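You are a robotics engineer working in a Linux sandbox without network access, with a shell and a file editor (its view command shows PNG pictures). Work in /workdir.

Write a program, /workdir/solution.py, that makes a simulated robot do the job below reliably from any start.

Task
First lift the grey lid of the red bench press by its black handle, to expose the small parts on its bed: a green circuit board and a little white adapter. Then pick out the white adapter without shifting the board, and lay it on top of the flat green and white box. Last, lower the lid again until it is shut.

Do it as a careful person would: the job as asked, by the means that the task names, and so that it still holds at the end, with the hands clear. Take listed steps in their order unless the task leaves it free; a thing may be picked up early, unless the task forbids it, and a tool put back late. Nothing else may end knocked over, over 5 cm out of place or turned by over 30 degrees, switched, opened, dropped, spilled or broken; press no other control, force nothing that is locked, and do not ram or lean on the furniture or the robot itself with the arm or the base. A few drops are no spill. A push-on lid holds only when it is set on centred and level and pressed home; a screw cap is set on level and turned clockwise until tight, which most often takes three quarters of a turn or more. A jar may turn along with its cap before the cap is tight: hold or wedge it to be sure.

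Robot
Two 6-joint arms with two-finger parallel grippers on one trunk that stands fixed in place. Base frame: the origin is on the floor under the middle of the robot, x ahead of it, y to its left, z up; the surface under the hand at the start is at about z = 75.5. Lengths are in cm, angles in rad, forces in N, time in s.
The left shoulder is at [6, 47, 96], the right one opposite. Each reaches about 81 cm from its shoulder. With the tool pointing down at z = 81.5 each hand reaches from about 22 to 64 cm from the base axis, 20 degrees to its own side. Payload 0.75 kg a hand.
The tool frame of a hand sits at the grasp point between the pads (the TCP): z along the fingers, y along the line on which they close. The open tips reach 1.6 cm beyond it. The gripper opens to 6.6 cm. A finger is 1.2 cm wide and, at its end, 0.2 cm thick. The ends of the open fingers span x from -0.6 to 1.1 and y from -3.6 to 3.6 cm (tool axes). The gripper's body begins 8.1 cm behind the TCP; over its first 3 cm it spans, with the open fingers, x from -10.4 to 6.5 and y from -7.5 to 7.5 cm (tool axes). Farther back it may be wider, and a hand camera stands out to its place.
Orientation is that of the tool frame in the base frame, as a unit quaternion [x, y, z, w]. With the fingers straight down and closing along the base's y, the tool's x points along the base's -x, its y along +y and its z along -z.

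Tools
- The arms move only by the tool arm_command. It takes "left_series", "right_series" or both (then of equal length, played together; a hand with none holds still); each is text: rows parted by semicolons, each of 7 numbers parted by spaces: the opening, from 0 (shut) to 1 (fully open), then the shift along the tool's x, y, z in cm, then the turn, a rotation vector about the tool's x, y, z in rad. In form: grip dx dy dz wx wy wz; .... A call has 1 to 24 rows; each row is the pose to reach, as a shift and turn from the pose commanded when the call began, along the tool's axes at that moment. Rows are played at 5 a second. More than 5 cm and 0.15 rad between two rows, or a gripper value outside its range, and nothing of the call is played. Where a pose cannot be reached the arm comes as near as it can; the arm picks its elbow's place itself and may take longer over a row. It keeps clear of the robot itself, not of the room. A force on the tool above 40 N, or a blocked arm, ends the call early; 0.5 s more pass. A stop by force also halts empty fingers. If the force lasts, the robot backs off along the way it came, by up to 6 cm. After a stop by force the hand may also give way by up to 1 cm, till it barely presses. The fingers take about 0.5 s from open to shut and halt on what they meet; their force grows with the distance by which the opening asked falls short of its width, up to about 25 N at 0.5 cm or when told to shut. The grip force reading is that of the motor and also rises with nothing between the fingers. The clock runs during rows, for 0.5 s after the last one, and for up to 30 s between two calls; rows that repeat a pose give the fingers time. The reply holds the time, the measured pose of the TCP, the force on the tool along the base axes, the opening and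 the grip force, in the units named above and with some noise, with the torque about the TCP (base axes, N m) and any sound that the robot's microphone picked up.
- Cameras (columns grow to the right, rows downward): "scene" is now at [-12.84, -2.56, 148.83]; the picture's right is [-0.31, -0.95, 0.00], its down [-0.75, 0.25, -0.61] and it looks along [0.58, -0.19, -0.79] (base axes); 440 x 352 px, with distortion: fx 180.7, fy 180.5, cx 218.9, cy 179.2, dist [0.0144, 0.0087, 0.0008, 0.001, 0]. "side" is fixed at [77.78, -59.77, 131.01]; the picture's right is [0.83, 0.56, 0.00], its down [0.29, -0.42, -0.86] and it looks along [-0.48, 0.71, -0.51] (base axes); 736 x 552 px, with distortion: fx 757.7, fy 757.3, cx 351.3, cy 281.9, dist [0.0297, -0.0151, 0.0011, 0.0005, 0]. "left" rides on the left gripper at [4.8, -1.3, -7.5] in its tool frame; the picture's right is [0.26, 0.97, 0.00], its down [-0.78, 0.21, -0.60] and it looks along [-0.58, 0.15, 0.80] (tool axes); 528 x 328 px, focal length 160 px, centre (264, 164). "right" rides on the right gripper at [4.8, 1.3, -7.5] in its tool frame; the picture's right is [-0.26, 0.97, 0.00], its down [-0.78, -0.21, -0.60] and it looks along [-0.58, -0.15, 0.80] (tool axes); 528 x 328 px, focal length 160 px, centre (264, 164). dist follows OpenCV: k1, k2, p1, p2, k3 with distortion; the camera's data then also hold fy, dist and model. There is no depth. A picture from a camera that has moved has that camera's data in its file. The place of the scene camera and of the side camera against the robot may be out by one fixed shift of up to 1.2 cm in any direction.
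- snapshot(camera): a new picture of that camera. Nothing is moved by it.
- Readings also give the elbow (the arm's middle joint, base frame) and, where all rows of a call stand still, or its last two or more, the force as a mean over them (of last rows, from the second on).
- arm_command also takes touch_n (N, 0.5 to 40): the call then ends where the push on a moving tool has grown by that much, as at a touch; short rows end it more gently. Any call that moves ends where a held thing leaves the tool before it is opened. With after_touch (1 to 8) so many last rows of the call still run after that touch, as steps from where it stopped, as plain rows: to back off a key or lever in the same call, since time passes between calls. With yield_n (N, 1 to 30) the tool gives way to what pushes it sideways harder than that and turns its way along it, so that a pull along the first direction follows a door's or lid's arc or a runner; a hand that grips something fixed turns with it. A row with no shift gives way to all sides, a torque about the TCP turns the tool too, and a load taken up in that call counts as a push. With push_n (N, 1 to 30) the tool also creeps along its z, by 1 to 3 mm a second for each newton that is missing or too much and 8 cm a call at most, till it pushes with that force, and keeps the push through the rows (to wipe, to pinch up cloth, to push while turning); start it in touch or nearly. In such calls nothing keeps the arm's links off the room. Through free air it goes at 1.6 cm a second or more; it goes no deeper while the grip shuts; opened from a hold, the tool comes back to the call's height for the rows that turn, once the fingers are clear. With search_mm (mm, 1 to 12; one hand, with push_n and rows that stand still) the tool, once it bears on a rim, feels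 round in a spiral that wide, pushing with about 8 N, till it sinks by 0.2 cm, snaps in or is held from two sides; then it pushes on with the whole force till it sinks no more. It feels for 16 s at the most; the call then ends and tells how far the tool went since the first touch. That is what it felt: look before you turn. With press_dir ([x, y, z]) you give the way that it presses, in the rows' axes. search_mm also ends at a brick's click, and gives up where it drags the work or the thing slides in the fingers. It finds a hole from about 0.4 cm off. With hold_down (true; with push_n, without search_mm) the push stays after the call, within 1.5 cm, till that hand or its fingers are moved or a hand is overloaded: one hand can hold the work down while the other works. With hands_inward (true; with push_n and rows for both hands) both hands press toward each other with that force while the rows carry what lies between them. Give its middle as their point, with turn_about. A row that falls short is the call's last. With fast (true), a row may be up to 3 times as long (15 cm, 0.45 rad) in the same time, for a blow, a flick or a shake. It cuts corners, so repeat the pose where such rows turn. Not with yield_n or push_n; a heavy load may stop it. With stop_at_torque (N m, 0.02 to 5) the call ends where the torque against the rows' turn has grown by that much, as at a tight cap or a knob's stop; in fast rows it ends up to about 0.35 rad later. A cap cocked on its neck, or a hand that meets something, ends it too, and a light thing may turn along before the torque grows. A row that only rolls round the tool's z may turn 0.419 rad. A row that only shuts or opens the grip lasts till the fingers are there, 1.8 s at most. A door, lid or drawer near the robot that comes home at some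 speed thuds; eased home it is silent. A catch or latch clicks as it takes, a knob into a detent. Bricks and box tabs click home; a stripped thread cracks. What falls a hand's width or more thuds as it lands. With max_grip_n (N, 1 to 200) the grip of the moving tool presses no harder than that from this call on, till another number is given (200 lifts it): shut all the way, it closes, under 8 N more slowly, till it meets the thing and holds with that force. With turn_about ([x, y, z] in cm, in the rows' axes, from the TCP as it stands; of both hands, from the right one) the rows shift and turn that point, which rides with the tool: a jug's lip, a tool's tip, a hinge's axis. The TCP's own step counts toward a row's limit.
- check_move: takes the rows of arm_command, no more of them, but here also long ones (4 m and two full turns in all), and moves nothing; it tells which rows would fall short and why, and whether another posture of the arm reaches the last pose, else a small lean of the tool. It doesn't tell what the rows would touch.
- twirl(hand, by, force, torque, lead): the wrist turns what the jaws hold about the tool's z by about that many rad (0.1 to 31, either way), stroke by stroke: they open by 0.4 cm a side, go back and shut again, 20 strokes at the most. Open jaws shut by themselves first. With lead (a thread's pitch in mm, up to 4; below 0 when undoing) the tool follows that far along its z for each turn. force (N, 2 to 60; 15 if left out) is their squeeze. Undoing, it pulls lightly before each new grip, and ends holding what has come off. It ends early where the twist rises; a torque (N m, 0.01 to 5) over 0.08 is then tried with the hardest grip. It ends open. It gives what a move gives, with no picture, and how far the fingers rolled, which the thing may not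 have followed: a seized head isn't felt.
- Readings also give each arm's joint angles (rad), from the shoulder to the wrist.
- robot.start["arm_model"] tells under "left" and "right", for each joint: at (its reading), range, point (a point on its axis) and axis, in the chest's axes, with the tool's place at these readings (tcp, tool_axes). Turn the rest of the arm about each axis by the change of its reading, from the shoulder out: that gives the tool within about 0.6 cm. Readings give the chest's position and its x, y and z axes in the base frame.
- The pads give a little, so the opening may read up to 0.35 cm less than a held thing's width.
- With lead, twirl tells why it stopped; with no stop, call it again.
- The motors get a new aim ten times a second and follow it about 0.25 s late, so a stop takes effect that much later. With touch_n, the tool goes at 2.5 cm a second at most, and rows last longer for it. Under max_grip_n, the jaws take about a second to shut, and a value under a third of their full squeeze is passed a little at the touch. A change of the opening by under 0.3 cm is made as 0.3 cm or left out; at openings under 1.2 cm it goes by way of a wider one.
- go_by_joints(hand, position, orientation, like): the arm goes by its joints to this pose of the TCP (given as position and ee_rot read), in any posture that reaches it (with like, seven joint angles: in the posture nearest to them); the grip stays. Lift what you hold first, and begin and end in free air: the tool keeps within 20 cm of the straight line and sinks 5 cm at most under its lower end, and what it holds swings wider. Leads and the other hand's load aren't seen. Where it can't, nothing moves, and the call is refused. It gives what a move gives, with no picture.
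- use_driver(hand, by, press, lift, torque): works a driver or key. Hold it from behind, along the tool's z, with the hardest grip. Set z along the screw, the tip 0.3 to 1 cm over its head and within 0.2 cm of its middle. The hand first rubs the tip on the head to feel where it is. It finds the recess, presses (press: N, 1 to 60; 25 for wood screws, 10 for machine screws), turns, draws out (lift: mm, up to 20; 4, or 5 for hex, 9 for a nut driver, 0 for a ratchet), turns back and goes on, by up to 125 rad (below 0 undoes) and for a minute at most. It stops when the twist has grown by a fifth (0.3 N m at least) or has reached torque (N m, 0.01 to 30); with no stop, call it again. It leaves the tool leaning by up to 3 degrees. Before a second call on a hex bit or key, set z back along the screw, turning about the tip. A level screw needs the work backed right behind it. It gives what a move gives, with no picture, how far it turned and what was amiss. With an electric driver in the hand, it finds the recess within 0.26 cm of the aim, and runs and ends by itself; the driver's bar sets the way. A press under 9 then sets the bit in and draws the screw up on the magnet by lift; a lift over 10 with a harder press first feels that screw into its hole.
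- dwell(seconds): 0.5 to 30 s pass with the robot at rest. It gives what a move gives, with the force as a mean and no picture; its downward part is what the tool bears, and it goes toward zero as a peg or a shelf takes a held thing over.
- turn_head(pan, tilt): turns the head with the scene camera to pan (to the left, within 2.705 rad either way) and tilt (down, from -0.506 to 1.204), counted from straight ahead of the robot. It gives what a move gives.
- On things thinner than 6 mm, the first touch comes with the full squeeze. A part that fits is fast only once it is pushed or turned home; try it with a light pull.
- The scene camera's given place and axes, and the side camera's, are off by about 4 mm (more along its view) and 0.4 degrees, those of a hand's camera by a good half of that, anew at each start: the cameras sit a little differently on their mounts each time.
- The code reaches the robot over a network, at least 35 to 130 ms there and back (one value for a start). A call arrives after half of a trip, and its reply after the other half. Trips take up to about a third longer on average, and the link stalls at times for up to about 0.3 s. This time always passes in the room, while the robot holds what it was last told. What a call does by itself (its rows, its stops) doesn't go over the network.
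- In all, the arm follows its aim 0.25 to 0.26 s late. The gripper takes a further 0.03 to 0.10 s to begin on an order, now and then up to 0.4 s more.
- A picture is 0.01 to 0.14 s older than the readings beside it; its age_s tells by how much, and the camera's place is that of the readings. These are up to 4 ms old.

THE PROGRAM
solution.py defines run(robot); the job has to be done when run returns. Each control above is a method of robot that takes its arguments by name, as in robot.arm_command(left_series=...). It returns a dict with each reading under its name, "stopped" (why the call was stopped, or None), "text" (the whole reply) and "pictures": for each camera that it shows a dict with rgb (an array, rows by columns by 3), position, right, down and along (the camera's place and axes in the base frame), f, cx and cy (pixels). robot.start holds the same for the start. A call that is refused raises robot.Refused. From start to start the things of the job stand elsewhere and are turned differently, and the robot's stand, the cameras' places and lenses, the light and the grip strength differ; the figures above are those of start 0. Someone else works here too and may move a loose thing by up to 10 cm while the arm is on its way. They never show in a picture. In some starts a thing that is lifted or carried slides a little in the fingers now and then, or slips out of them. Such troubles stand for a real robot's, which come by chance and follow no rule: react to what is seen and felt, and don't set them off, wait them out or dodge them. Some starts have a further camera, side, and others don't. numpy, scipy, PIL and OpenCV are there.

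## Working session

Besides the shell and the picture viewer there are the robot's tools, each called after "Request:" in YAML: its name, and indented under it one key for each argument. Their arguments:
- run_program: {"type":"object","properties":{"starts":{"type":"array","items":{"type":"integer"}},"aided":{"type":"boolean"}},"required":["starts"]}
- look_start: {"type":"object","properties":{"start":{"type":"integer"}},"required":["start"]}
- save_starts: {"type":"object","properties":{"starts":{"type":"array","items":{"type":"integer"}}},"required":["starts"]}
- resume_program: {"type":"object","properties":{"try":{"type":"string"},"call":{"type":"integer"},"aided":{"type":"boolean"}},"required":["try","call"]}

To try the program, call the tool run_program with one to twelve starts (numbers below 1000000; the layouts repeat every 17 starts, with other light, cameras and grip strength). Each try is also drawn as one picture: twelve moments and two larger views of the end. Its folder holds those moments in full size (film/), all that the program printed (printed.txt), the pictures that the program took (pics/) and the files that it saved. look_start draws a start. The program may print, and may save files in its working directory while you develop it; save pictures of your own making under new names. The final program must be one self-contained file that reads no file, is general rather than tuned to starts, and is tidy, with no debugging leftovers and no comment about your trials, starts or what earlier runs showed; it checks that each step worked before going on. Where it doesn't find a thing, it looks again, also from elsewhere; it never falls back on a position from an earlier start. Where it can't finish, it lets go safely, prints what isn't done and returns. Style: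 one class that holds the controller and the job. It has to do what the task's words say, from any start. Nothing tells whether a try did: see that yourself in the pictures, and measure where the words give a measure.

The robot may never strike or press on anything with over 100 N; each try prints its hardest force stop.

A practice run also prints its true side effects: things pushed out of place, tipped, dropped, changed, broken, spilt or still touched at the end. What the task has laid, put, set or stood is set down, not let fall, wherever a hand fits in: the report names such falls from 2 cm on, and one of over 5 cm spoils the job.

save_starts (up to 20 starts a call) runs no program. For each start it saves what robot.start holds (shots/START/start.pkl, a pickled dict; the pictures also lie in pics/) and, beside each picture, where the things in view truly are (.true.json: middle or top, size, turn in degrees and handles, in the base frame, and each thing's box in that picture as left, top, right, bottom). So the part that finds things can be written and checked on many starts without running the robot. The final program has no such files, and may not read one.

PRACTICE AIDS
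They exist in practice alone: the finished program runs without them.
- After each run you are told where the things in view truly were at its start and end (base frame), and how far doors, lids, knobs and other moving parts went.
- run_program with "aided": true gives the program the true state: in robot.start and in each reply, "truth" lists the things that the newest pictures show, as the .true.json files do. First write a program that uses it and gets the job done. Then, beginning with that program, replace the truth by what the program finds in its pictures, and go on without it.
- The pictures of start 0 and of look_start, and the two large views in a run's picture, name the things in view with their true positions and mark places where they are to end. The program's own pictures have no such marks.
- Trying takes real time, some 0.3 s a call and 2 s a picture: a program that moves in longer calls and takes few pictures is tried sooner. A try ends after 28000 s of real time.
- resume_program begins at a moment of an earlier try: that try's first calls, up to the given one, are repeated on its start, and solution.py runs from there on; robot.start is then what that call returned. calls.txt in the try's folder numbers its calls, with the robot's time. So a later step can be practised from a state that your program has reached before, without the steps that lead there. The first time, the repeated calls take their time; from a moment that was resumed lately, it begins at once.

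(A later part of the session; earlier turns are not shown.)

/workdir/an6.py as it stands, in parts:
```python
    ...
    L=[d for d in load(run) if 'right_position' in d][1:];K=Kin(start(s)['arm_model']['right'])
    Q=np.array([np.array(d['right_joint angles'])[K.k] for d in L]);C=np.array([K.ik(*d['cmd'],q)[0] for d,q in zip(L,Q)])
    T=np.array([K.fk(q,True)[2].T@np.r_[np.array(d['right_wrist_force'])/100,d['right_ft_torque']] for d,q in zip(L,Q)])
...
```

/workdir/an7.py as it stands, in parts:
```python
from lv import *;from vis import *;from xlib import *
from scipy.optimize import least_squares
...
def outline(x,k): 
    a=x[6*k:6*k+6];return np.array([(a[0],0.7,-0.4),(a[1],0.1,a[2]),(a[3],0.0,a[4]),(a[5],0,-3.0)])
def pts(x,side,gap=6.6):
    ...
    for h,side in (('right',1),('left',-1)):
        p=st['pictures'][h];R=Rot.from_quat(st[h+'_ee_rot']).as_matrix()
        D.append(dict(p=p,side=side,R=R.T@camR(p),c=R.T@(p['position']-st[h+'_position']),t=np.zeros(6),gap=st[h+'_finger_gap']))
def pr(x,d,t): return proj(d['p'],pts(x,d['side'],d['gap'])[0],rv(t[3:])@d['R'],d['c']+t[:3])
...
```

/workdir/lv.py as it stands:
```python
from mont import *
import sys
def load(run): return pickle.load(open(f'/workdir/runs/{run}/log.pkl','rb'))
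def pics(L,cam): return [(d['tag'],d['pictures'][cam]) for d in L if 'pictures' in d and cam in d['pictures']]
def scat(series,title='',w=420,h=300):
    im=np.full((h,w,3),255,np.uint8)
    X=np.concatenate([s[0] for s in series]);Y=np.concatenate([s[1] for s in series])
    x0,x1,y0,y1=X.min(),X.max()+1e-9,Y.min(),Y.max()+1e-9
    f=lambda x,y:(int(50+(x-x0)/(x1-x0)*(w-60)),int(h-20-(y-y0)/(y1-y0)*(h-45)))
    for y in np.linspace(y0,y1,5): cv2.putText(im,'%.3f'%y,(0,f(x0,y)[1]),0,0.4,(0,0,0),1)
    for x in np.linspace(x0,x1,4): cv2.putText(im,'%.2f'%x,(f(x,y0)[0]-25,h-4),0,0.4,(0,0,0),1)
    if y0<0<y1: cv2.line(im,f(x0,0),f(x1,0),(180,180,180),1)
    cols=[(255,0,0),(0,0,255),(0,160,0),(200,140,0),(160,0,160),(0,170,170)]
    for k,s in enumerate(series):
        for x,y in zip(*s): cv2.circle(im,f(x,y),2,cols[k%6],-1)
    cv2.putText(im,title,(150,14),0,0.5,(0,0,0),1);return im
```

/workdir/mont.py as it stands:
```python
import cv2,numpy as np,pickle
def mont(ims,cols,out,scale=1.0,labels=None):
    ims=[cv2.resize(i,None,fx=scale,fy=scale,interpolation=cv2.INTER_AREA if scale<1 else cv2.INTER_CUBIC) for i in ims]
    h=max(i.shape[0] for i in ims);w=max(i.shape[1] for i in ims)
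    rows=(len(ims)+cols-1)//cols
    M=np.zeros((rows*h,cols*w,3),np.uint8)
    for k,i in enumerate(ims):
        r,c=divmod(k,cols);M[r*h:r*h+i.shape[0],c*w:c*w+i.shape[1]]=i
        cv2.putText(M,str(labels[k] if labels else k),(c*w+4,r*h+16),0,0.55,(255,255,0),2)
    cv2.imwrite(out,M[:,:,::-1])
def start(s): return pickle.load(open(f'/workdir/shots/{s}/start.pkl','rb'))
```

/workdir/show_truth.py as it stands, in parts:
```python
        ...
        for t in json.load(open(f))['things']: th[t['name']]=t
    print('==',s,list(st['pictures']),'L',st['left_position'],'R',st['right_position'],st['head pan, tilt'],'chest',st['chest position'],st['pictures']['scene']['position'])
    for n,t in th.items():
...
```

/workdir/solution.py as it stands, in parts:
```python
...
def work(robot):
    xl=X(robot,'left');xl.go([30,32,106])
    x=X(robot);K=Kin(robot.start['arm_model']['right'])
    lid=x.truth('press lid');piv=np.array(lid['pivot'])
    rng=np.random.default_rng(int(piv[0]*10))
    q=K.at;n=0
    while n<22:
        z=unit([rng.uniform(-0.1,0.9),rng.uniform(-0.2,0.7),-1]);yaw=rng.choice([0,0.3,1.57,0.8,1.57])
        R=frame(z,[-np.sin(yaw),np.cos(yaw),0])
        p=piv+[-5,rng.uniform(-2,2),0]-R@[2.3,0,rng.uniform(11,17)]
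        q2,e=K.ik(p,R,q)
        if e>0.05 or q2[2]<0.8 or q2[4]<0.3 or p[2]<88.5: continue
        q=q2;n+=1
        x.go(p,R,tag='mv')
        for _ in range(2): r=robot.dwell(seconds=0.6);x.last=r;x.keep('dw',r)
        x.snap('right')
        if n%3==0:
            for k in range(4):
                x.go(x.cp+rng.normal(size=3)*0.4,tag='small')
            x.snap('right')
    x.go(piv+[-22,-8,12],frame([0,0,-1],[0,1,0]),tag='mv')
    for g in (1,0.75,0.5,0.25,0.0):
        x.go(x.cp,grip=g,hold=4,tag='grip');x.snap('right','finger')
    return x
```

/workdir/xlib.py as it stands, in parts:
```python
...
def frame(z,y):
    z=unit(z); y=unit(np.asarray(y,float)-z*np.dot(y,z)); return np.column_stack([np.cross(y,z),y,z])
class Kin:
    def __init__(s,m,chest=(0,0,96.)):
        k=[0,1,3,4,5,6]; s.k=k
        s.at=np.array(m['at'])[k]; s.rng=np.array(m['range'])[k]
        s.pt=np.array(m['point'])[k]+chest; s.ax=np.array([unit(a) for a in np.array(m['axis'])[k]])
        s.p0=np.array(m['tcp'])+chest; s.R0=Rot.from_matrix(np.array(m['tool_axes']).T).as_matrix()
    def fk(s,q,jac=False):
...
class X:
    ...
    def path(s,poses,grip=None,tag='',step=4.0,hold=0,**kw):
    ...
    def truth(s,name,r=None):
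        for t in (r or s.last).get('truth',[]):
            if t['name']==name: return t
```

View /workdir/v/a.png

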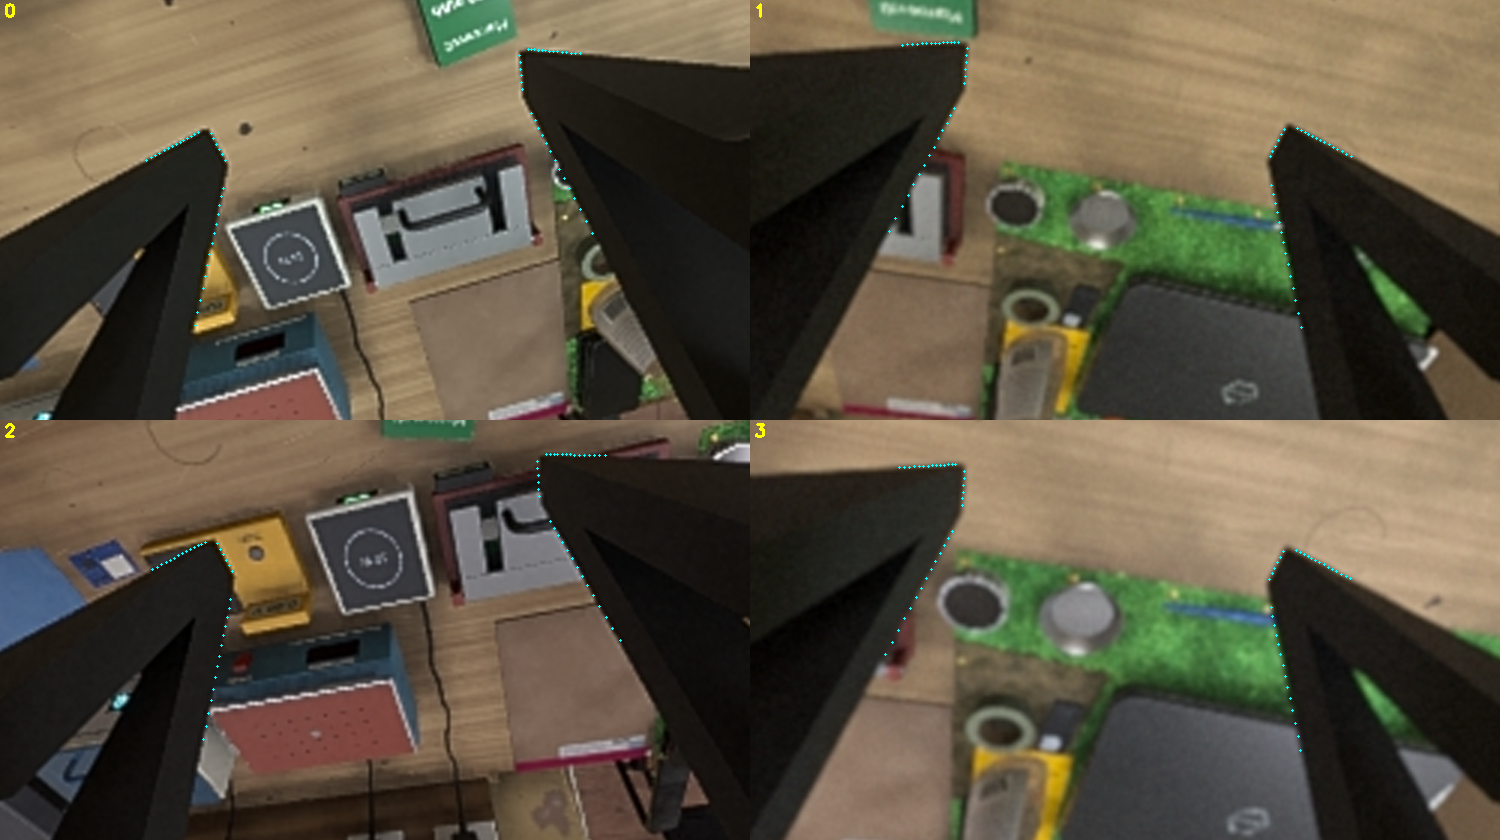

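```bash
cd /workdir; sed -i 's/from lv import \*;from vis import \*;from xlib import \*/from lv import *;from vis import *;from xlib import *;from cam import rect/; s/(a\[1\],0.1,a\[2\])/(a[1],(0.1,0.25)[k],a[2])/' an7.py; python3 an7.py | cut -c1-120
```

```text
[[ 1.296  0.797  1.667 -0.133  1.471 -1.085]
 [ 1.339  0.404  2.684 -0.153  1.58  -0.537]]
[0.016 0.019 0.041] [0.197 0.102 0.266] [-0.016  0.004 -0.04 ] [0.126 0.095 0.217] [0.99, 0.96, 0.84, 0.99, 0.96, 0.96, 
[-0.036  0.082  0.322] [-0.071  0.058  0.105] [-0.159  0.127  0.017]
scene [18.1 18.2 18.3 17.7 20.5 20.6]
side [17.4 17.3 17.7 19.4 17.  22.8]
```

```bash
cd /workdir; sed -i 's/(0.1,0.25)\[k\]/(0.1,0.0)[k]/' an7.py; python3 an7.py | head -2
cat > job.py <<'E'
"""Open the bench press, lay the white adapter on the green and white box, and shut the press.

Lengths are in cm and angles in rad. A pose is a pair (position, axes as columns). The press frame has
its origin in the middle of the hinge, x towards the back of the press, y along the hinge and z up.

The arm's readings are off by several degrees, so the press serves as a gauge: its edges are fitted in
the hand camera's pictures, and these fits teach the program where the hand truly is.
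"""
from types import SimpleNamespace

import cv2
import numpy as np
from scipy.spatial.transform import Rotation

X, Y, Z = np.eye(3)
DEG = np.pi / 180


def unit(v):
    return v / np.linalg.norm(v, axis=-1, keepdims=True)


def turn(vector):
    return cv2.Rodrigues(np.asarray(vector, float))[0]


def turn_of(matrix):
    return Rotation.from_matrix(matrix).as_rotvec()


def chain(a, b):
    return a[0] + a[1] @ b[0], a[1] @ b[1]


def inverse(a):
    return -a[0] @ a[1], a[1].T


def shifted(pose, by):
    return pose[0] + by[:3], turn(by[3:6]) @ pose[1]


def offset(pose, origin):
    return np.r_[pose[0] - origin[0], turn_of(pose[1] @ origin[1].T)]


class Unfinished(Exception):
    """The job cannot go on."""


class PressJob:
    # The press, as boxes (low corner, high corner, material) and the middle line of its bow handle.
    WOOD, RED, DARK, GREY, BLACK = range(5)
    COLOURS = np.array([(150, 120, 85), (135, 55, 50), (45, 45, 48), (150, 150, 152), (25, 25, 25)], float)
    DESK_Z, BED_Z = -3.7, -1.7
    BASE_PARTS = [((-10.17, -10, -3.7), (0.78, 10, -2.13), RED),
                  ((-9.54, -9, -2.13), (-0.85, 9, -1.7), DARK),
                  ((-0.75, 8.97, -2.13), (0.75, 9.87, 0.52), RED),
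                  ((-0.75, -9.87, -2.13), (0.75, -8.97, 0.52), RED),
                  ((-11.57, -9.48, -3.7), (-10.17, -4.55, -2.11), DARK)]
    LID_PARTS = [((-2.28, -8.71, -0.6), (0.46, 8.71, 0.38), GREY),
                 ((-9.47, -4.71, -0.6), (-2.28, 4.71, 0.38), GREY),
                 ((-9.47, 6.33, -0.6), (-2.28, 8.71, 0.38), GREY),
                 ((-9.47, -8.71, -0.6), (-2.28, -6.33, 0.38), GREY)]
    BAR, BAR_RADIUS = np.array([-8.2, 0, 3.67]), 0.47
    BOW = np.array([(-8.2, s * y, z) for s in (1, -1)
                    for y, z in [(4.01, 0.38), (4.01, 2.54), (3.86, 3.1), (3.45, 3.52), (2.88, 3.67)][::s]])
    SHUT = -0.012

    # The fingers in the tool frame, y counted outwards from the pad: a hull, and the outlines of the tips.
    FINGER = np.array([(0.9, 0, 1.7), (-0.5, 0, 1.7), (0.9, 0.4, 1.7), (-2.2, 0, -6.2), (2.9, 0.3, -5),
                       (2.9, 2.6, -5), (1.5, 1.6, -2.5), (2.7, 2.6, -6.6), (-2.2, 2.6, -6.2), (2.7, 0.3, -6.6)])
    TIP_OUTLINES = np.array([[(1.3, 0.7, -0.4), (0.8, 0.1, 1.66), (-0.13, 0, 1.46), (-1.08, 0, -3)],
                             [(1.34, 0.7, -0.4), (0.85, 0, 1.65), (-0.19, 0, 1.64), (-0.56, 0, -3)]])
    TIP = np.array([0.3, 0, 1.55])
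    FULL_GAP = 6.6

    JOINTS = [0, 1, 3, 4, 5, 6]
    SHOULDER, ELBOW, WRIST = 1, 2, 4
    JOINT_PLAY = np.array([0.002, 0.008, 0.007, 0.004, 0.004, 0.005])

    def __init__(self, robot):
        self.robot = robot
        self.random = np.random.default_rng(0)
        self.arms = {hand: self.make_arm(hand) for hand in ("left", "right")}
        self.arm = self.arms["right"]
        self.press = None
        self.lid = self.SHUT

    # ---------------------------------------------------------------- kinematics

    def make_arm(self, hand):
        start = self.robot.start
        model = start["arm_model"][hand]
        chest = np.array(start["chest position"]), np.array(start["chest axes"]).T
        tool = np.array(model["tcp"]), Rotation.from_matrix(np.array(model["tool_axes"]).T).as_matrix()
        read = np.array(start[hand + "_position"]), Rotation.from_quat(start[hand + "_ee_rot"]).as_matrix()
        mount = chain(inverse(read), self.camera_pose(start["pictures"][hand]))
        rest = np.array(model["at"])[self.JOINTS]
        return SimpleNamespace(
            hand=hand, side=1 if hand == "right" else -1, rest=rest, tool=chain(chest, tool),
            limits=np.array(model["range"])[self.JOINTS].T,
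            points=np.array(model["point"])[self.JOINTS] @ chest[1].T + chest[0],
            axes=unit(np.array(model["axis"])[self.JOINTS]) @ chest[1].T,
            q=rest.copy(), aim=rest.copy(), command=rest.copy(), peak=rest.copy(), heading=np.zeros(6),
            trim=np.zeros(6), sag=0.03, travel=0.0, mount=mount, eye=mount, fixes=[],
            opening=self.FULL_GAP, gap=start[hand + "_finger_gap"])

    def forward(self, q):
        """The tool's pose as it would be read at these joint angles, and its Jacobian."""
        arm, link = self.arm, (np.zeros(3), np.eye(3))
        points, axes = np.empty((6, 3)), np.empty((6, 3))
        for i, (point, axis, angle) in enumerate(zip(arm.points, arm.axes, q - arm.rest)):
            points[i], axes[i] = link[0] + link[1] @ point, link[1] @ axis
            spin = turn(axis * angle)
            link = chain(link, (point - spin @ point, spin))
        pose = chain(link, arm.tool)
        return pose, np.hstack([np.cross(axes, pose[0] - points), axes]).T

    def solve(self, pose, q):
        """Joint angles near q at which the tool is read at this pose, or None."""
        weights = np.array([1, 1, 1, 20, 20, 20])
        for _ in range(40):
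            reached, jacobian = self.forward(q)
            miss, jacobian = offset(pose, reached) * weights, jacobian * weights[:, None]
            if np.linalg.norm(miss) < 0.005:
                return q
            step = np.linalg.solve(jacobian.T @ jacobian + 0.1 * np.eye(6), jacobian.T @ miss)
            q = np.clip(q + step * min(1, 0.4 / np.abs(step).max()), *self.arm.limits)
        return None

    def joints_for(self, pose, q=None):
        """Joint angles that truly bring the tool to this pose, or None."""
        q = self.arm.q if q is None else q
        for _ in range(2):
            error = self.reading_error(q)[0]
            q = self.solve(shifted(pose, -error), q)
            if q is None:
                return None
        return q

    def true_pose(self, q=None):
        q = self.arm.q if q is None else q
        return shifted(self.forward(q)[0], self.reading_error(q)[0])

    # ---------------------------------------------------------------- how far the readings are off

    def error_sources(self, q):
        """How each lasting source of error (joint zeros, tool, place of the press) moves the tool."""
        (position, axes), jacobian = self.forward(q)
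        middle = position if self.press is None else self.press[0]
        place = np.zeros((6, 4))
        place[:3, :3] = 1.5 * np.eye(3)
        place[:, 3] = 0.05 * np.r_[np.cross(Z, position - middle), Z]
        tool = np.kron(np.diag([0.3, 0.01]), axes)
        return SimpleNamespace(q=q, travel=self.arm.travel, jacobian=jacobian,
                               lasting=np.hstack([jacobian * [0.01, 0.01, 0.015, 0.05, 0.05, 0.07], tool, place]))

    @staticmethod
    def error_covariance(a, b):
        nearness = np.exp(-0.5 * np.sum((a.q - b.q) ** 2) / 0.5 ** 2)
        freshness = np.exp(-abs(a.travel - b.travel) / 0.5)
        slack = np.array([0.001, 0.002, 0.002, 0.006, 0.006, 0.004])
        return (a.lasting @ b.lasting.T + nearness * np.diag([0.15] * 3 + [0.006] * 3) ** 2
                + freshness * (a.jacobian * slack) @ (b.jacobian * slack).T)

    def reading_error(self, q):
        """Mean and covariance of the true tool pose's offset from the read one (Gaussian process)."""
        arm, here = self.arm, self.error_sources(q)
        covariance = self.error_covariance(here, here)
        if not arm.fixes:
            return np.zeros(6), covariance
        link = np.hstack([self.error_covariance(here, fix) for fix in arm.fixes])
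        gain = link @ arm.precision
        return gain @ np.concatenate([fix.error for fix in arm.fixes]), covariance - gain @ link.T

    def add_fix(self, view, tool, covariance):
        arm, fix = self.arm, self.error_sources(view.q)
        fix.error = offset(tool, self.forward(view.q)[0])
        fix.noise = covariance + np.diag([0.04] * 3 + [0.003] * 3) ** 2
        arm.fixes.append(fix)
        arm.precision = np.linalg.inv(np.block([[self.error_covariance(a, b) + (a is b) * a.noise
                                                 for b in arm.fixes] for a in arm.fixes]))

    # ---------------------------------------------------------------- moving

    def lag(self, q, heading):
        """How far each joint comes to rest from its command, after moving in this direction."""
        lag = -heading * self.JOINT_PLAY
        if heading[self.SHOULDER] < 0:
            lag[self.SHOULDER] = self.arm.sag * self.lever(q)
        return lag

    def lever(self, q):
        return np.linalg.norm((self.forward(q)[0][0] - self.arm.points[self.SHOULDER])[:2]) / 60

    def lead(self, aim):
        """The joint command that takes up the joints' friction on the way to this aim."""
        arm = self.arm
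        moved = aim - arm.peak
        going = (moved * arm.heading > 0) | (np.abs(moved) > 0.003)
        arm.heading = np.where(going, np.sign(moved), arm.heading)
        arm.peak = np.where(going, aim, arm.peak)
        arm.aim = aim
        return aim - self.lag(aim, arm.heading)

    def between(self, start, end, pace):
        """Even steps in joint space, none of which moves the tool by much more than pace."""
        for count in range(1, 400):
            steps = [start + (end - start) * k / count for k in range(count + 1)]
            poses = [self.forward(q)[0] for q in steps]
            moves = np.array([offset(a, b) for a, b in zip(poses, poses[1:])]).reshape(-1, 2, 3)
            if (np.linalg.norm(moves, axis=2).max(axis=0) <= (pace, min(0.14, pace / 15))).all():
                return steps[1:]
        raise Unfinished("the arm has no smooth way to its next pose")

    def play(self, aims, pace=4.0, hold=0, **options):
        """Send the arm through these joint angles. Returns why it was stopped, or None."""
        arm, rows = self.arm, []
        last = arm.command
        for goal in aims:
            for aim in self.between(arm.aim, goal, pace):
                command = self.lead(aim)
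                rows += self.between(last, command, 4.8)
                last = command
        rows += [last] * hold
        for first in range(0, len(rows), 24):
            origin, text = inverse(self.forward(arm.command)[0]), []
            for q in rows[first:first + 24]:
                position, axes = chain(origin, self.forward(q)[0])
                text.append(" ".join(f"{n:.5f}" for n in (arm.opening / self.FULL_GAP, *position, *turn_of(axes))))
                arm.command = q
            reply = self.robot.arm_command(**{arm.hand + "_series": ";".join(text)}, **options)
            self.read(reply)
            if reply["stopped"]:
                arm.aim, arm.peak, arm.command = arm.q.copy(), arm.q.copy(), arm.q.copy()
                arm.heading, arm.trim = np.zeros(6), np.zeros(6)
                return reply["stopped"]
        return None

    def read(self, reply):
        arm = self.arm
        q = np.array(reply[arm.hand + "_joint angles"])[self.JOINTS]
        arm.travel += np.abs(q - arm.q).max()
        arm.q, arm.gap = q, reply[arm.hand + "_finger_gap"]

    def move(self, *poses, pace=4.0, **options):
        """Move through true poses of the tool. Returns why the arm was stopped, or None."""
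        arm, aims = self.arm, []
        q = arm.q
        for pose in poses:
            q = self.joints_for(pose, q)
            if q is None:
                raise Unfinished("a pose is out of the arm's reach")
            aims.append(q)
        arm.trim = arm.trim * np.exp(-np.abs(q - arm.q).max() / 0.3)
        return self.play([aim + arm.trim for aim in aims], pace, **options)

    def travel(self, *poses, pace=4.0):
        """Move through free air, and learn from it how much the shoulder sags when it lifts."""
        arm, before = self.arm, self.arm.q
        stopped = self.move(*poses, pace=pace)
        if not stopped and arm.heading[self.SHOULDER] < 0 and arm.q[self.SHOULDER] < before[self.SHOULDER] - 0.015:
            arm.sag = np.clip((arm.q - arm.command)[self.SHOULDER] / self.lever(arm.q), 0.01, 0.08)
        return stopped

    def settle(self, pose, within=0.15, tries=4):
        """Correct the arm until its readings put the tool at this place. Returns the miss."""
        arm = self.arm
        for attempt in range(tries + 1):
            miss = offset(pose, self.true_pose())
            if np.linalg.norm(miss[:3]) < within or attempt == tries:
                return np.linalg.norm(miss[:3])
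            weights = np.array([1, 1, 1, 4, 4, 4])
            jacobian = self.forward(arm.q)[1] * weights[:, None]
            damping = np.full(6, 10.0)
            for _ in range(2):
                step = np.linalg.solve(jacobian.T @ jacobian + np.diag(damping), jacobian.T @ (miss * weights))
                if step[self.SHOULDER] * arm.heading[self.SHOULDER] < 0 and abs(step[self.SHOULDER]) < 0.01:
                    damping[self.SHOULDER] = 1e7
            arm.trim = arm.trim + step
            self.play([arm.aim + step], pace=2.0)

    def set_fingers(self, opening, hold=3, **options):
        self.arm.opening = opening
        return self.play([], hold=hold, **options)

    # ---------------------------------------------------------------- cameras

    @staticmethod
    def camera_pose(picture):
        axes = np.column_stack([picture["right"], picture["down"], picture["along"]])
        return np.array(picture["position"], float), Rotation.from_matrix(axes).as_matrix()

    def make_view(self, picture):
        image = picture["rgb"].astype(np.float32)
        return SimpleNamespace(image=image, pose=self.camera_pose(picture), hidden=np.zeros(image.shape[:2], bool),
                               focus=np.array([picture["f"], picture.get("fy", picture["f"])]),
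                               centre=np.array([picture["cx"], picture["cy"]]) - 0.5, dist=picture.get("dist"))

    def scene_view(self):
        return self.make_view(self.robot.snapshot(camera="scene")["pictures"]["scene"])

    def hand_view(self):
        """A picture of the hand's camera, with its true pose as far as known and the fingers masked."""
        arm = self.arm
        view = self.make_view(self.robot.snapshot(camera=arm.hand)["pictures"][arm.hand])
        q = self.solve(chain(view.pose, inverse(arm.mount)), arm.q)
        view.q = arm.q = arm.q if q is None else q
        view.pose = chain(self.true_pose(), arm.eye)
        hidden = view.hidden.astype(np.uint8)
        for side in (1, -1):
            corners = self.project(view, (self.FINGER + Y * arm.gap / 2) * (1, side, 1), arm.eye)
            cv2.fillConvexPoly(hidden, cv2.convexHull(np.clip(corners, -3000, 3000).astype(np.int32)), 1)
        hidden[-28:] = 1
        view.hidden = cv2.dilate(hidden, np.ones((5, 5), np.uint8)) > 0
        return view

    @staticmethod
    def project(view, points, camera=None):
        position, axes = view.pose if camera is None else camera
        local = (points - position) @ axes
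        xy = local[..., :2] / np.maximum(local[..., 2:], 0.05)
        if view.dist is not None:
            k1, k2, p1, p2, k3 = view.dist
            xy = np.clip(xy, -3, 3)
            r = (xy ** 2).sum(-1, keepdims=True)
            xy = xy * (1 + r * (k1 + r * (k2 + r * k3)) + 2 * (xy @ (p2, p1))[..., None]) + r * (p2, p1)
        return xy * view.focus + view.centre

    @staticmethod
    def sample(image, pixels, smooth=cv2.INTER_LINEAR):
        pixels = np.clip(pixels, -9, 9999).astype(np.float32)
        return cv2.remap(image, pixels[..., 0], pixels[..., 1], smooth)

    def in_sight(self, view, pixels, margin=3):
        height, width = view.hidden.shape
        inside = ((pixels > margin) & (pixels < (width - 1 - margin, height - 1 - margin))).all(-1)
        inside[inside] = ~view.hidden[pixels[inside][:, 1].astype(int), pixels[inside][:, 0].astype(int)]
        return inside

    # ---------------------------------------------------------------- fitting edges

    def edge_normals(self, view, points, tangents, camera):
        pixels = self.project(view, points, camera)
        along = unit(self.project(view, points + 0.02 * tangents, camera) - pixels + 1e-12)
        return pixels, along[:, ::-1] * (-1, 1)

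    def find_edges(self, view, edges, reach):
        """For each expected edge point: how far along its normal the picture has that edge, and a weight."""
        steps = np.arange(-reach - 1, reach + 1.01, 0.5)
        profile = 0
        for aside in (-1, 0, 1):
            pixels = edges.pixels + aside * edges.normals[:, ::-1] * (-1, 1)
            colours = self.sample(view.image, pixels[:, None] + steps[:, None] * edges.normals[:, None], cv2.INTER_CUBIC)
            profile = profile + (colours * edges.contrast[:, None]).sum(2) / 3
        slope = profile[:, 2:] - profile[:, :-2]
        before, here, after = slope[:, :-2], slope[:, 1:-1], slope[:, 2:]
        score = ((here >= before) & (here > after)) * np.sqrt(here.clip(0)) * np.exp(-0.5 * (steps[2:-2] / reach) ** 2)
        best = np.arange(len(score)), score.argmax(1)
        weights = (score[best] > 0) * np.clip((here[best] - 3) / 15, 0, 1)
        fraction = 0.25 * (before - after)[best] / np.minimum(before - 2 * here + after, -1e-6)[best]
        return np.where(weights > 0, steps[2:-2][best[1]] + fraction, 0), weights

    def fit_edges(self, view, expect, guess, prior, reaches):
        """Robust fit of model parameters with a zero-mean prior.

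        expect(x) gives the edges to be seen; their pixels_at(x) tells where they go with the parameters.
        """
        x, stiffness = np.array(guess, float), np.linalg.inv(prior)
        for reach in reaches:
            edges = expect(x)
            if len(edges.pixels) < 12:
                return None
            misses, weights = self.find_edges(view, edges, reach)
            jacobian = np.column_stack([((edges.pixels_at(x + 1e-4 * e) - edges.pixels) * edges.normals).sum(1) / 1e-4
                                        for e in np.eye(len(x))])
            step = np.zeros(len(x))
            for i in range(8):
                trust = weights / (1 + ((misses - jacobian @ step) / max(reach * 0.7 ** i, 0.6)) ** 2) ** 2 / 2
                information = jacobian.T @ (jacobian * trust[:, None])
                step = np.linalg.solve(information + stiffness, jacobian.T @ (trust * misses) - stiffness @ x)
            x = x + step
        matched = (np.abs(misses - jacobian @ step) < 0.8) & (weights > 0.2)
        return SimpleNamespace(x=x, information=information, quality=matched.mean(), matched=matched, edges=edges)

    def calibrate_eye(self, view):
        """Find how the camera sits on the hand from the outlines of the open fingertips."""
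        arm, points, tangents = self.arm, [], []
        for side, outline in zip((-arm.side, arm.side), self.TIP_OUTLINES):
            corners = (outline + Y * arm.gap / 2) * (1, side, 1)
            for a, b, count in zip(corners, corners[1:], (14, 6, 14)):
                points += list(np.linspace(0.85 * a + 0.15 * b, 0.15 * a + 0.85 * b, count))
                tangents += [unit(b - a) * side] * count
        points, tangents = np.array(points), np.array(tangents)

        def expect(x):
            pixels, normals = self.edge_normals(view, points, tangents, shifted(arm.mount, x))
            return SimpleNamespace(pixels=pixels, normals=normals, contrast=unit(np.ones_like(points)),
                                   pixels_at=lambda y: self.project(view, points, shifted(arm.mount, y)))

        fit = self.fit_edges(view, expect, np.zeros(6), np.diag([0.25] * 3 + [0.004] * 3) ** 2, (9, 6, 4, 2, 2))
        if fit.quality > 0.6:
            arm.eye = shifted(arm.mount, fit.x)
        return fit.quality > 0.6

    # ---------------------------------------------------------------- seeing the press

    def cast(self, origin, rays, lid):
        """Distance to the press and its rough colour along rays given in its frame."""
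        distance = np.full(len(rays), np.inf)
        material, upward = np.full(len(rays), self.WOOD), np.ones(len(rays))
        swing = turn(Y * lid)
        for parts, axes in ((self.BASE_PARTS, np.eye(3)), (self.LID_PARTS, swing)):
            start, local = origin @ axes, rays @ axes + 1e-12
            for low, high, kind in parts:
                to_low, to_high = (low - start) / local, (high - start) / local
                entries = np.minimum(to_low, to_high)
                entry, face = entries.max(1), entries.argmax(1)
                hit = (entry < np.maximum(to_low, to_high).min(1)) & (entry > 0) & (entry < distance)
                distance[hit], material[hit] = entry[hit], kind
                upward[hit] = -axes[2, face[hit]] * np.sign(local[hit, face[hit]])
        bow = self.BOW @ swing.T - origin
        for a, b in zip(bow, bow[1:]):
            along = unit(b - a)
            cosine = rays @ along
            run = np.clip((cosine * (rays @ a) - along @ a) / (1 + 1e-9 - cosine ** 2), 0, np.linalg.norm(b - a))
            nearest = a + run[:, None] * along
            depth = (nearest * rays).sum(1)
            hit = ((nearest ** 2).sum(1) - depth ** 2 < self.BAR_RADIUS ** 2) & (depth > 0) & (depth - 0.5 < distance)
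            distance[hit], material[hit], upward[hit] = depth[hit] - self.BAR_RADIUS, self.BLACK, 1
        return distance, self.COLOURS[material] * (0.55 + 0.45 * upward[:, None])

    @staticmethod
    def box_edges(low, high):
        corners = [np.where(bits, high, low) for bits in np.ndindex(2, 2, 2)]
        return [(corners[i], corners[i | bit]) for bit in (1, 2, 4) for i in range(8) if not i & bit]

    @staticmethod
    def dots(lines, spacing):
        """Points along lines, their directions and the numbers of their lines."""
        starts, ends = np.array(lines).transpose(1, 0, 2)
        counts = np.maximum((np.linalg.norm(ends - starts, axis=1) / spacing).astype(int), 1)
        line = np.repeat(np.arange(len(lines)), counts)
        share = np.concatenate([(np.arange(n) + 0.5) / n for n in counts])[:, None]
        return starts[line] + share * (ends - starts)[line], unit(ends - starts)[line], line

    def press_edges(self, view, camera, lid):
        """The press's edge points that stand out for a camera whose pose is given in the press frame."""
        swing = turn(Y * lid)
        fixed = [line for low, high, _ in self.BASE_PARTS for line in self.box_edges(low, high)]
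        swinging = [line for low, high, _ in self.LID_PARTS for line in self.box_edges(low, high)]
        for a, b in zip(self.BOW, self.BOW[1:]):
            across = unit(np.cross(b - a, camera[0] @ swing - a)) * self.BAR_RADIUS
            swinging += [(a + across, b + across), (a - across, b - across)]
        points, tangents, line = self.dots(fixed + [(swing @ a, swing @ b) for a, b in swinging], 0.3)
        keep = self.in_sight(view, self.project(view, points, camera))
        points, tangents, on_lid = points[keep], tangents[keep], line[keep] >= len(fixed)
        pixels, normals = self.edge_normals(view, points, tangents, camera)
        sight = points - camera[0]
        aside = unit(np.cross(sight, tangents) + 1e-12)
        aside /= ((self.project(view, points + 0.02 * aside, camera) - pixels) * normals).sum(1, keepdims=True) / 0.02
        rays = unit(np.vstack([sight + pixel * aside for pixel in (-2.2, -0.15, 0.15, 2.2)]))
        distance, colours = self.cast(camera[0], rays, lid)
        distance, colours = distance.reshape(4, -1), colours.reshape(4, -1, 3)
        steps = np.linalg.norm(np.diff(colours, axis=0), axis=2)
        keep = ((distance[1:3].min(0) > np.linalg.norm(sight, axis=1) - 0.7)
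                & (steps[1] > 30) & (steps[0] < 10) & (steps[2] < 10))
        return SimpleNamespace(points=points[keep], on_lid=on_lid[keep], pixels=pixels[keep], normals=normals[keep],
                               contrast=unit((colours[2] - colours[1])[keep]))

    def see_press(self, view, lid_spread=0.003):
        """Fit the hand's true pose and the lid's angle to a hand view, and learn from it. Returns the fit."""
        arm = self.arm
        tool, to_press = self.true_pose(view.q), inverse(self.press)
        prior = np.diag([0.05] * 3 + [0.003] * 3 + [lid_spread]) ** 2
        prior[:6, :6] += 2 * self.reading_error(view.q)[1]

        def camera(x):
            return chain(to_press, chain(shifted(tool, x), arm.eye))

        def expect(x):
            edges = self.press_edges(view, camera(x), self.lid + x[6])
            edges.pixels_at = lambda y: self.project(
                view, np.where(edges.on_lid[:, None], edges.points @ turn(Y * (x[6] - y[6])), edges.points), camera(y))
            return edges

        fits = [self.fit_edges(view, expect, guess, prior, (6, 4, 3, 2, 2))
                for guess in self.promising_guesses(view, expect, prior)]
        fits = [fit for fit in fits if fit and fit.matched.sum() > 50]
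        if not fits:
            return None
        fit = max(fits, key=lambda f: f.quality - 0.003 * f.x @ np.linalg.solve(prior, f.x))
        self.last_fit = fit
        if fit.quality < 0.55:
            return None
        covariance = np.linalg.inv(fit.information + np.diag(1 / np.array([3] * 3 + [0.2] * 3 + [lid_spread]) ** 2))
        self.add_fix(view, shifted(tool, fit.x), covariance[:6, :6])
        self.lid += fit.x[6]
        view.pose = chain(shifted(tool, fit.x), arm.eye)
        return fit

    def promising_guesses(self, view, expect, prior, count=4):
        """Draw parameters from the prior and keep those that lay the edges on the picture's gradients."""
        edges, guesses = expect(np.zeros(len(prior))), [np.zeros(len(prior))]
        if len(edges.pixels) < 12:
            return guesses
        root, some = np.linalg.cholesky(prior), slice(None, None, 1 + len(edges.pixels) // 200)
        spread = np.median(np.sqrt(sum((edges.pixels_at(column) - edges.pixels) ** 2 for column in root.T).sum(1)))
        if spread < 3:
            return guesses
        smooth = cv2.GaussianBlur(view.image, (0, 0), 2.0)
        slopes = [cv2.Sobel(smooth, -1, dx, 1 - dx) / 8 for dx in (1, 0)]
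        scale = ~view.hidden[..., None] / (np.sqrt((slopes[0] ** 2 + slopes[1] ** 2).sum(2, keepdims=True)) + 4)
        slopes = [(slope * scale).astype(np.float32) for slope in slopes]

        def scores(draws):
            pixels = np.array([edges.pixels_at(x)[some] for x in draws])
            across = sum(self.sample(slope, pixels) * edges.normals[some, i, None] for i, slope in enumerate(slopes))
            return (across * edges.contrast[some]).sum(2).mean(1)

        draws = self.random.normal(size=(int(min(spread * 120, 3000)), len(prior))) @ root.T
        draws = draws[np.argsort(-scores(draws))[:20]]
        for width in (0.3, 0.15, 0.08):
            tries = draws[:, None] + self.random.normal(size=(len(draws), 40, len(prior))) @ root.T * width
            tries[:, 0] = draws
            marks = scores(tries.reshape(-1, len(prior))).reshape(len(draws), -1)
            draws = tries[np.arange(len(draws)), marks.argmax(1)][np.argsort(-marks.max(1))][:max(len(draws) // 2, count)]
        return guesses + list(draws)

    def press_candidates(self, view, desk):
        """Poses of a shut press on the desk that match a scene view's colours, the best first."""
        features = np.dstack([view.image.mean(2), 2.5 * (view.image[..., 0] - view.image[..., 1]),
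                              2.5 * (view.image[..., 1] - view.image[..., 2])])
        features = cv2.GaussianBlur(features, (0, 0), 0.5)
        grid = np.stack(np.meshgrid(np.arange(-11.5, 4, 0.8), np.arange(-10, 10.1, 0.8), [0.0]), -1).reshape(-1, 3)
        found = []

        def match(middle, yaw, shifts):
            axes = turn(Z * yaw)
            origin = (view.pose[0] - middle) @ axes
            rays = unit(grid - origin)
            distance, colours = self.cast(origin, rays, self.SHUT)
            distance = np.minimum(distance, (self.DESK_Z - origin[2]) / rays[:, 2])
            model = np.column_stack([colours.mean(1), -2.5 * np.diff(colours, axis=1)])
            points = (origin + rays * distance[:, None]) @ axes.T + middle
            seen = self.sample(features, self.project(view, points + shifts[:, None]))
            model, seen = model - model.mean(0), seen - seen.mean(1, keepdims=True)
            score = (seen * model).sum((1, 2)) / np.sqrt((model ** 2).sum() * ((seen ** 2).sum((1, 2)) + 1e4))
            return score.max(), middle + shifts[score.argmax()], yaw

        def square(half, step):
            line = np.arange(-half, half + 0.01, step)
            return np.stack(np.meshgrid(line, line, [0.0]), -1).reshape(-1, 3)

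        for x in (42, 56, 70):
            for y in range(-42, 43, 14):
                found.append(max((match(np.array([x, y, desk - self.DESK_Z]), yaw, square(7, 1))
                                  for yaw in np.arange(-48, 49, 12) * DEG), key=lambda m: m[0]))
        found = [max((match(middle, yaw + twist, square(1.2, 0.3)) for twist in np.arange(-8, 9, 2) * DEG),
                     key=lambda m: m[0]) for _, middle, yaw in sorted(found, key=lambda m: -m[0])[:4]]
        return sorted(found, key=lambda m: -m[0])
E
cat > t1.py <<'E'
from lv import *;import job,json,time,types
from job import *
np.set_printoptions(precision=2,suppress=True,linewidth=150)
for s in range(17):
    st=start(s);J=PressJob(types.SimpleNamespace(start=st));t0=time.time()
    piv=np.array([t for t in json.load(open(f'shots/{s}/pics/000_scene.true.json'))['things'] if t['name']=='press lid'][0]['pivot'])
    C=J.press_candidates(J.make_view(st['pictures']['scene']),75.5)
    print(s,[round(float(c[0]),2) for c in C],C[0][1]-piv,round(C[0][2]/DEG),round(time.time()-t0,1),[J.__setattr__('arm',J.arms[h]) or bool(J.calibrate_eye(J.make_view(st['pictures'][h]))) for h in J.arms],J.arm.eye[0]-J.arm.mount[0])
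E
python3 t1.py
```

```text
[[ 1.299  0.805  1.647 -0.122  1.452 -1.07 ]
 [ 1.336  0.854  1.634 -0.2    1.664 -0.575]]
0 [0.76, 0.4, 0.32, 0.3] [ 0.  -0.5  0. ] 0 2.8 [True, True] [0.06 0.13 0.03]
1 [0.75, 0.39, 0.34, 0.32] [-0.4  0.8  0. ] 0 2.9 [True, True] [-0.19 -0.21  0.13]
2 [0.75, 0.49, 0.29, 0.29] [ 0.  -0.2  0. ] 0 3.0 [True, True] [-0.04  0.08  0.33]
3 [0.79, 0.79, 0.42, 0.42] [0.6 1.2 0. ] 0 3.0 [True, True] [ 0.18  0.02 -0.14]
4 [0.79, 0.77, 0.34, 0.33] [ 0.3 -0.5  0. ] 0 3.0 [True, True] [-0.07  0.05  0.12]
5 [0.74, 0.45, 0.4, 0.35] [-0.1  0.2  0. ] 0 3.2 [True, True] [-0.16  0.05  0.15]
6 [0.75, 0.43, 0.35, 0.35] [0.6 0.8 0. ] 0 3.2 [True, True] [-0.16  0.12  0.04]
7 [0.67, 0.64, 0.37, 0.33] [-1.  -0.2  0. ] 0 3.3 [True, True] [-0.03  0.05  0.09]
8 [0.77, 0.75, 0.39, 0.39] [0.3 0.8 0. ] 0 2.9 [True, True] [ 0.1  -0.05 -0.14]
9 [0.75, 0.4, 0.38, 0.37] [-0.4  0.5  0. ] 0 2.9 [True, True] [-0.35 -0.09  0.69]
10 [0.76, 0.74, 0.53, 0.53] [ 1.3 -0.2  0. ] 0 2.9 [True, True] [-0.15  0.03  0.1 ]
11 [0.76, 0.76, 0.37, 0.36] [-0.7  0.9  0. ] 0 3.0 [True, True] [-0.13 -0.19  0.07]
12 [0.71, 0.36, 0.34, 0.3] [0.3 0.2 0. ] 0 3.0 [True, True] [0.1  0.08 0.16]
13 [0.71, 0.69, 0.42, 0.34] [1.  0.5 0. ] 0 2.9 [True, True] [ 0.27  0.07 -0.03]
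14 [0.75, 0.72, 0.31, 0.31] [-0.7 -0.2  0. ] 0 3.0 [True, True] [0.09 0.05 0.13]
15 [0.76, 0.43, 0.34, 0.27] [-0.4 -0.8  0. ] 0 2.8 [True, True] [ 0.31 -0.15 -0.13]
16 [0.75, 0.72, 0.34, 0.34] [-0.4 -0.2  0. ] 0 3.1 [True, True] [ 0.36  0.15 -0.53]
```

```bash
cd /workdir; cat > dev.py <<'E'
import pickle,time,numpy as np
class Proxy:
    """records every call; dev only"""
    def __init__(s,robot): s.r=robot;s.start=robot.start;s.Refused=robot.Refused;s.log=[];s.job=None;s.truth={}; s.note(robot.start)
    def note(s,r):
        for t in r.get('truth') or []: s.truth[t['name']]=t
    def __getattr__(s,name):
        def call(**kw):
            r=getattr(s.r,name)(**kw);s.note(r)
            d={k:v for k,v in r.items() if k not in('pictures','truth')};d['call']=name;d['kw']=kw;d['tag']=getattr(s,'tag_','')if 'tag_' in s.__dict__ else ''
            d['truth']={t['name']:t for t in r.get('truth') or [] if t['name'] in('press lid','battery box','white usb adapter','green circuit board','bonding press')}
            if r.get('pictures'): d['pictures']={c:dict(p) for c,p in r['pictures'].items()}
            J=s.job
            if J is not None:
                a=J.arm;d['job']=dict(hand=a.hand,aim=a.aim.copy(),command=a.command.copy(),q=a.q.copy(),gap=a.gap,press=J.press,lid=J.lid,eye=a.eye,fixes=list(a.fixes),precision=getattr(a,'precision',None),travel=a.travel,sag=a.sag)
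            s.log.append(d);return r
        return call
    def save(s): pickle.dump(dict(start={k:v for k,v in s.start.items()},log=s.log),open('log.pkl','wb'))
E
cat > solution.py <<'E'
import sys
sys.path.insert(0,'/workdir')
from job import *
from dev import Proxy
np.set_printoptions(precision=2,suppress=True,linewidth=150)
def frame(z,y):
    z=unit(np.array(z,float));y=unit(y-z*(z@y));return np.column_stack([np.cross(y,z),y,z])
def run(robot):
    R=Proxy(robot);J=PressJob(R);R.job=J
    try: work(R,J)
    finally: R.save()
def work(R,J):
    J.arm=J.arms['left'];J.travel((np.array([30,32,106.]),frame(-Z,Y)))
    J.arm=J.arms['right']
    c=J.press_candidates(J.make_view(R.start['pictures']['scene']),75.5)[0];J.press=c[1],turn(Z*c[2])
    def look(tag,spread=0.003):
        R.tag_=tag;v=J.hand_view();b=J.true_pose();f=J.see_press(v,spread);d=offset(J.true_pose(),b)
        print(tag,'ok' if f else 'FAIL',round(J.last_fit.quality,2),len(J.last_fit.matched),d[:3],d[3:]/DEG,'lid %.1f'%(J.lid/DEG),R.truth['press lid']['now'],'gap',J.arm.gap);return v
    def at(target,z,y,off):
        A=frame(z,np.array(y,float));return chain(J.press,(np.array(target)-A@off,A))
    J.travel(at([-5,0,0],[0.3,0.15,-1],[0,1,0],[2.3,0,17]));print(J.calibrate_eye(J.hand_view()));look('first')
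    def grip(th,phi,a,back=0):
        th,phi,a=th*DEG,phi*DEG,a*DEG
        return at(turn(Y*th)@J.BAR,[np.sin(phi)*np.cos(a),np.sin(a),-np.cos(phi)*np.cos(a)],[-np.cos(phi),0,-np.sin(phi)],[0.3,0,0.3+back])
    ph=lambda th:20-th*0.15
    J.arm.opening=3.2
    J.travel(grip(0,20,20,9));look('pre9')
    J.travel(grip(0,20,20,3.5));print(J.settle(grip(0,20,20,3.5)));look('pre3')
    J.move(grip(0,20,20),pace=1.5);print(J.settle(grip(0,20,20)));look('at')
    J.set_fingers(0,max_grip_n=15);look('shut')
    last=0
    for th in (40,80,90,96,102,108):
        J.move(*[grip(t,ph(t),20) for t in np.linspace(last,th,int((th-last)/8)+2)[1:]],pace=1.5);last=th;J.lid=th*DEG
        print('  miss',offset(grip(th,ph(th),20),J.true_pose())[:3],R.log[-1]['right_wrist_force']);look('held %d'%th,0.08)
        if th>=80:
            J.set_fingers(2.2);R.dwell(seconds=1.5);look('  free',0.08)
            if th<108: J.set_fingers(0)
    R.snapshot(camera='side')
    J.move(grip(108,ph(108),20,3),grip(108,ph(108),20,7),pace=1.5);look('out',0.08);print('sag',J.arm.sag)
    J.arm.opening=6.6
    for z,y,off,t in (([0.3,0.2,-1],[-0.5,1,0],[2.3,0,17],[-5,0,0]),([0.6,0,-1],[0,1,0],[2.3,0,16],[-4,0,0]),([1.2,0,-1],[0,1,0],[2.3,0,16],[-2,0,2]),([0.6,0,-1],[0,1,0],[0.3,0,10],[-5.6,4,-1.4]),([0.6,0,-1],[0,1,0],[0.3,0,5],[-5.6,4,-1.4])):
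        J.travel(at(t,z,y,off));look('view',0.03)
    R.snapshot(camera='side');R.snapshot(camera='scene');print('sag',J.arm.sag)
E
cat > lv.py <<'E'
from mont import *
import sys,glob
def load(run):
    D=pickle.load(open(glob.glob(f'/workdir/runs/{run}*/log.pkl')[0],'rb'))
    return D['log'] if isinstance(D,dict) else D
def loadstart(run): return pickle.load(open(glob.glob(f'/workdir/runs/{run}*/log.pkl')[0],'rb'))['start']
def pics(L,cam): return [(d['tag'],d['pictures'][cam]) for d in L if 'pictures' in d and cam in d['pictures']]
E
```

```text
(no output)
```

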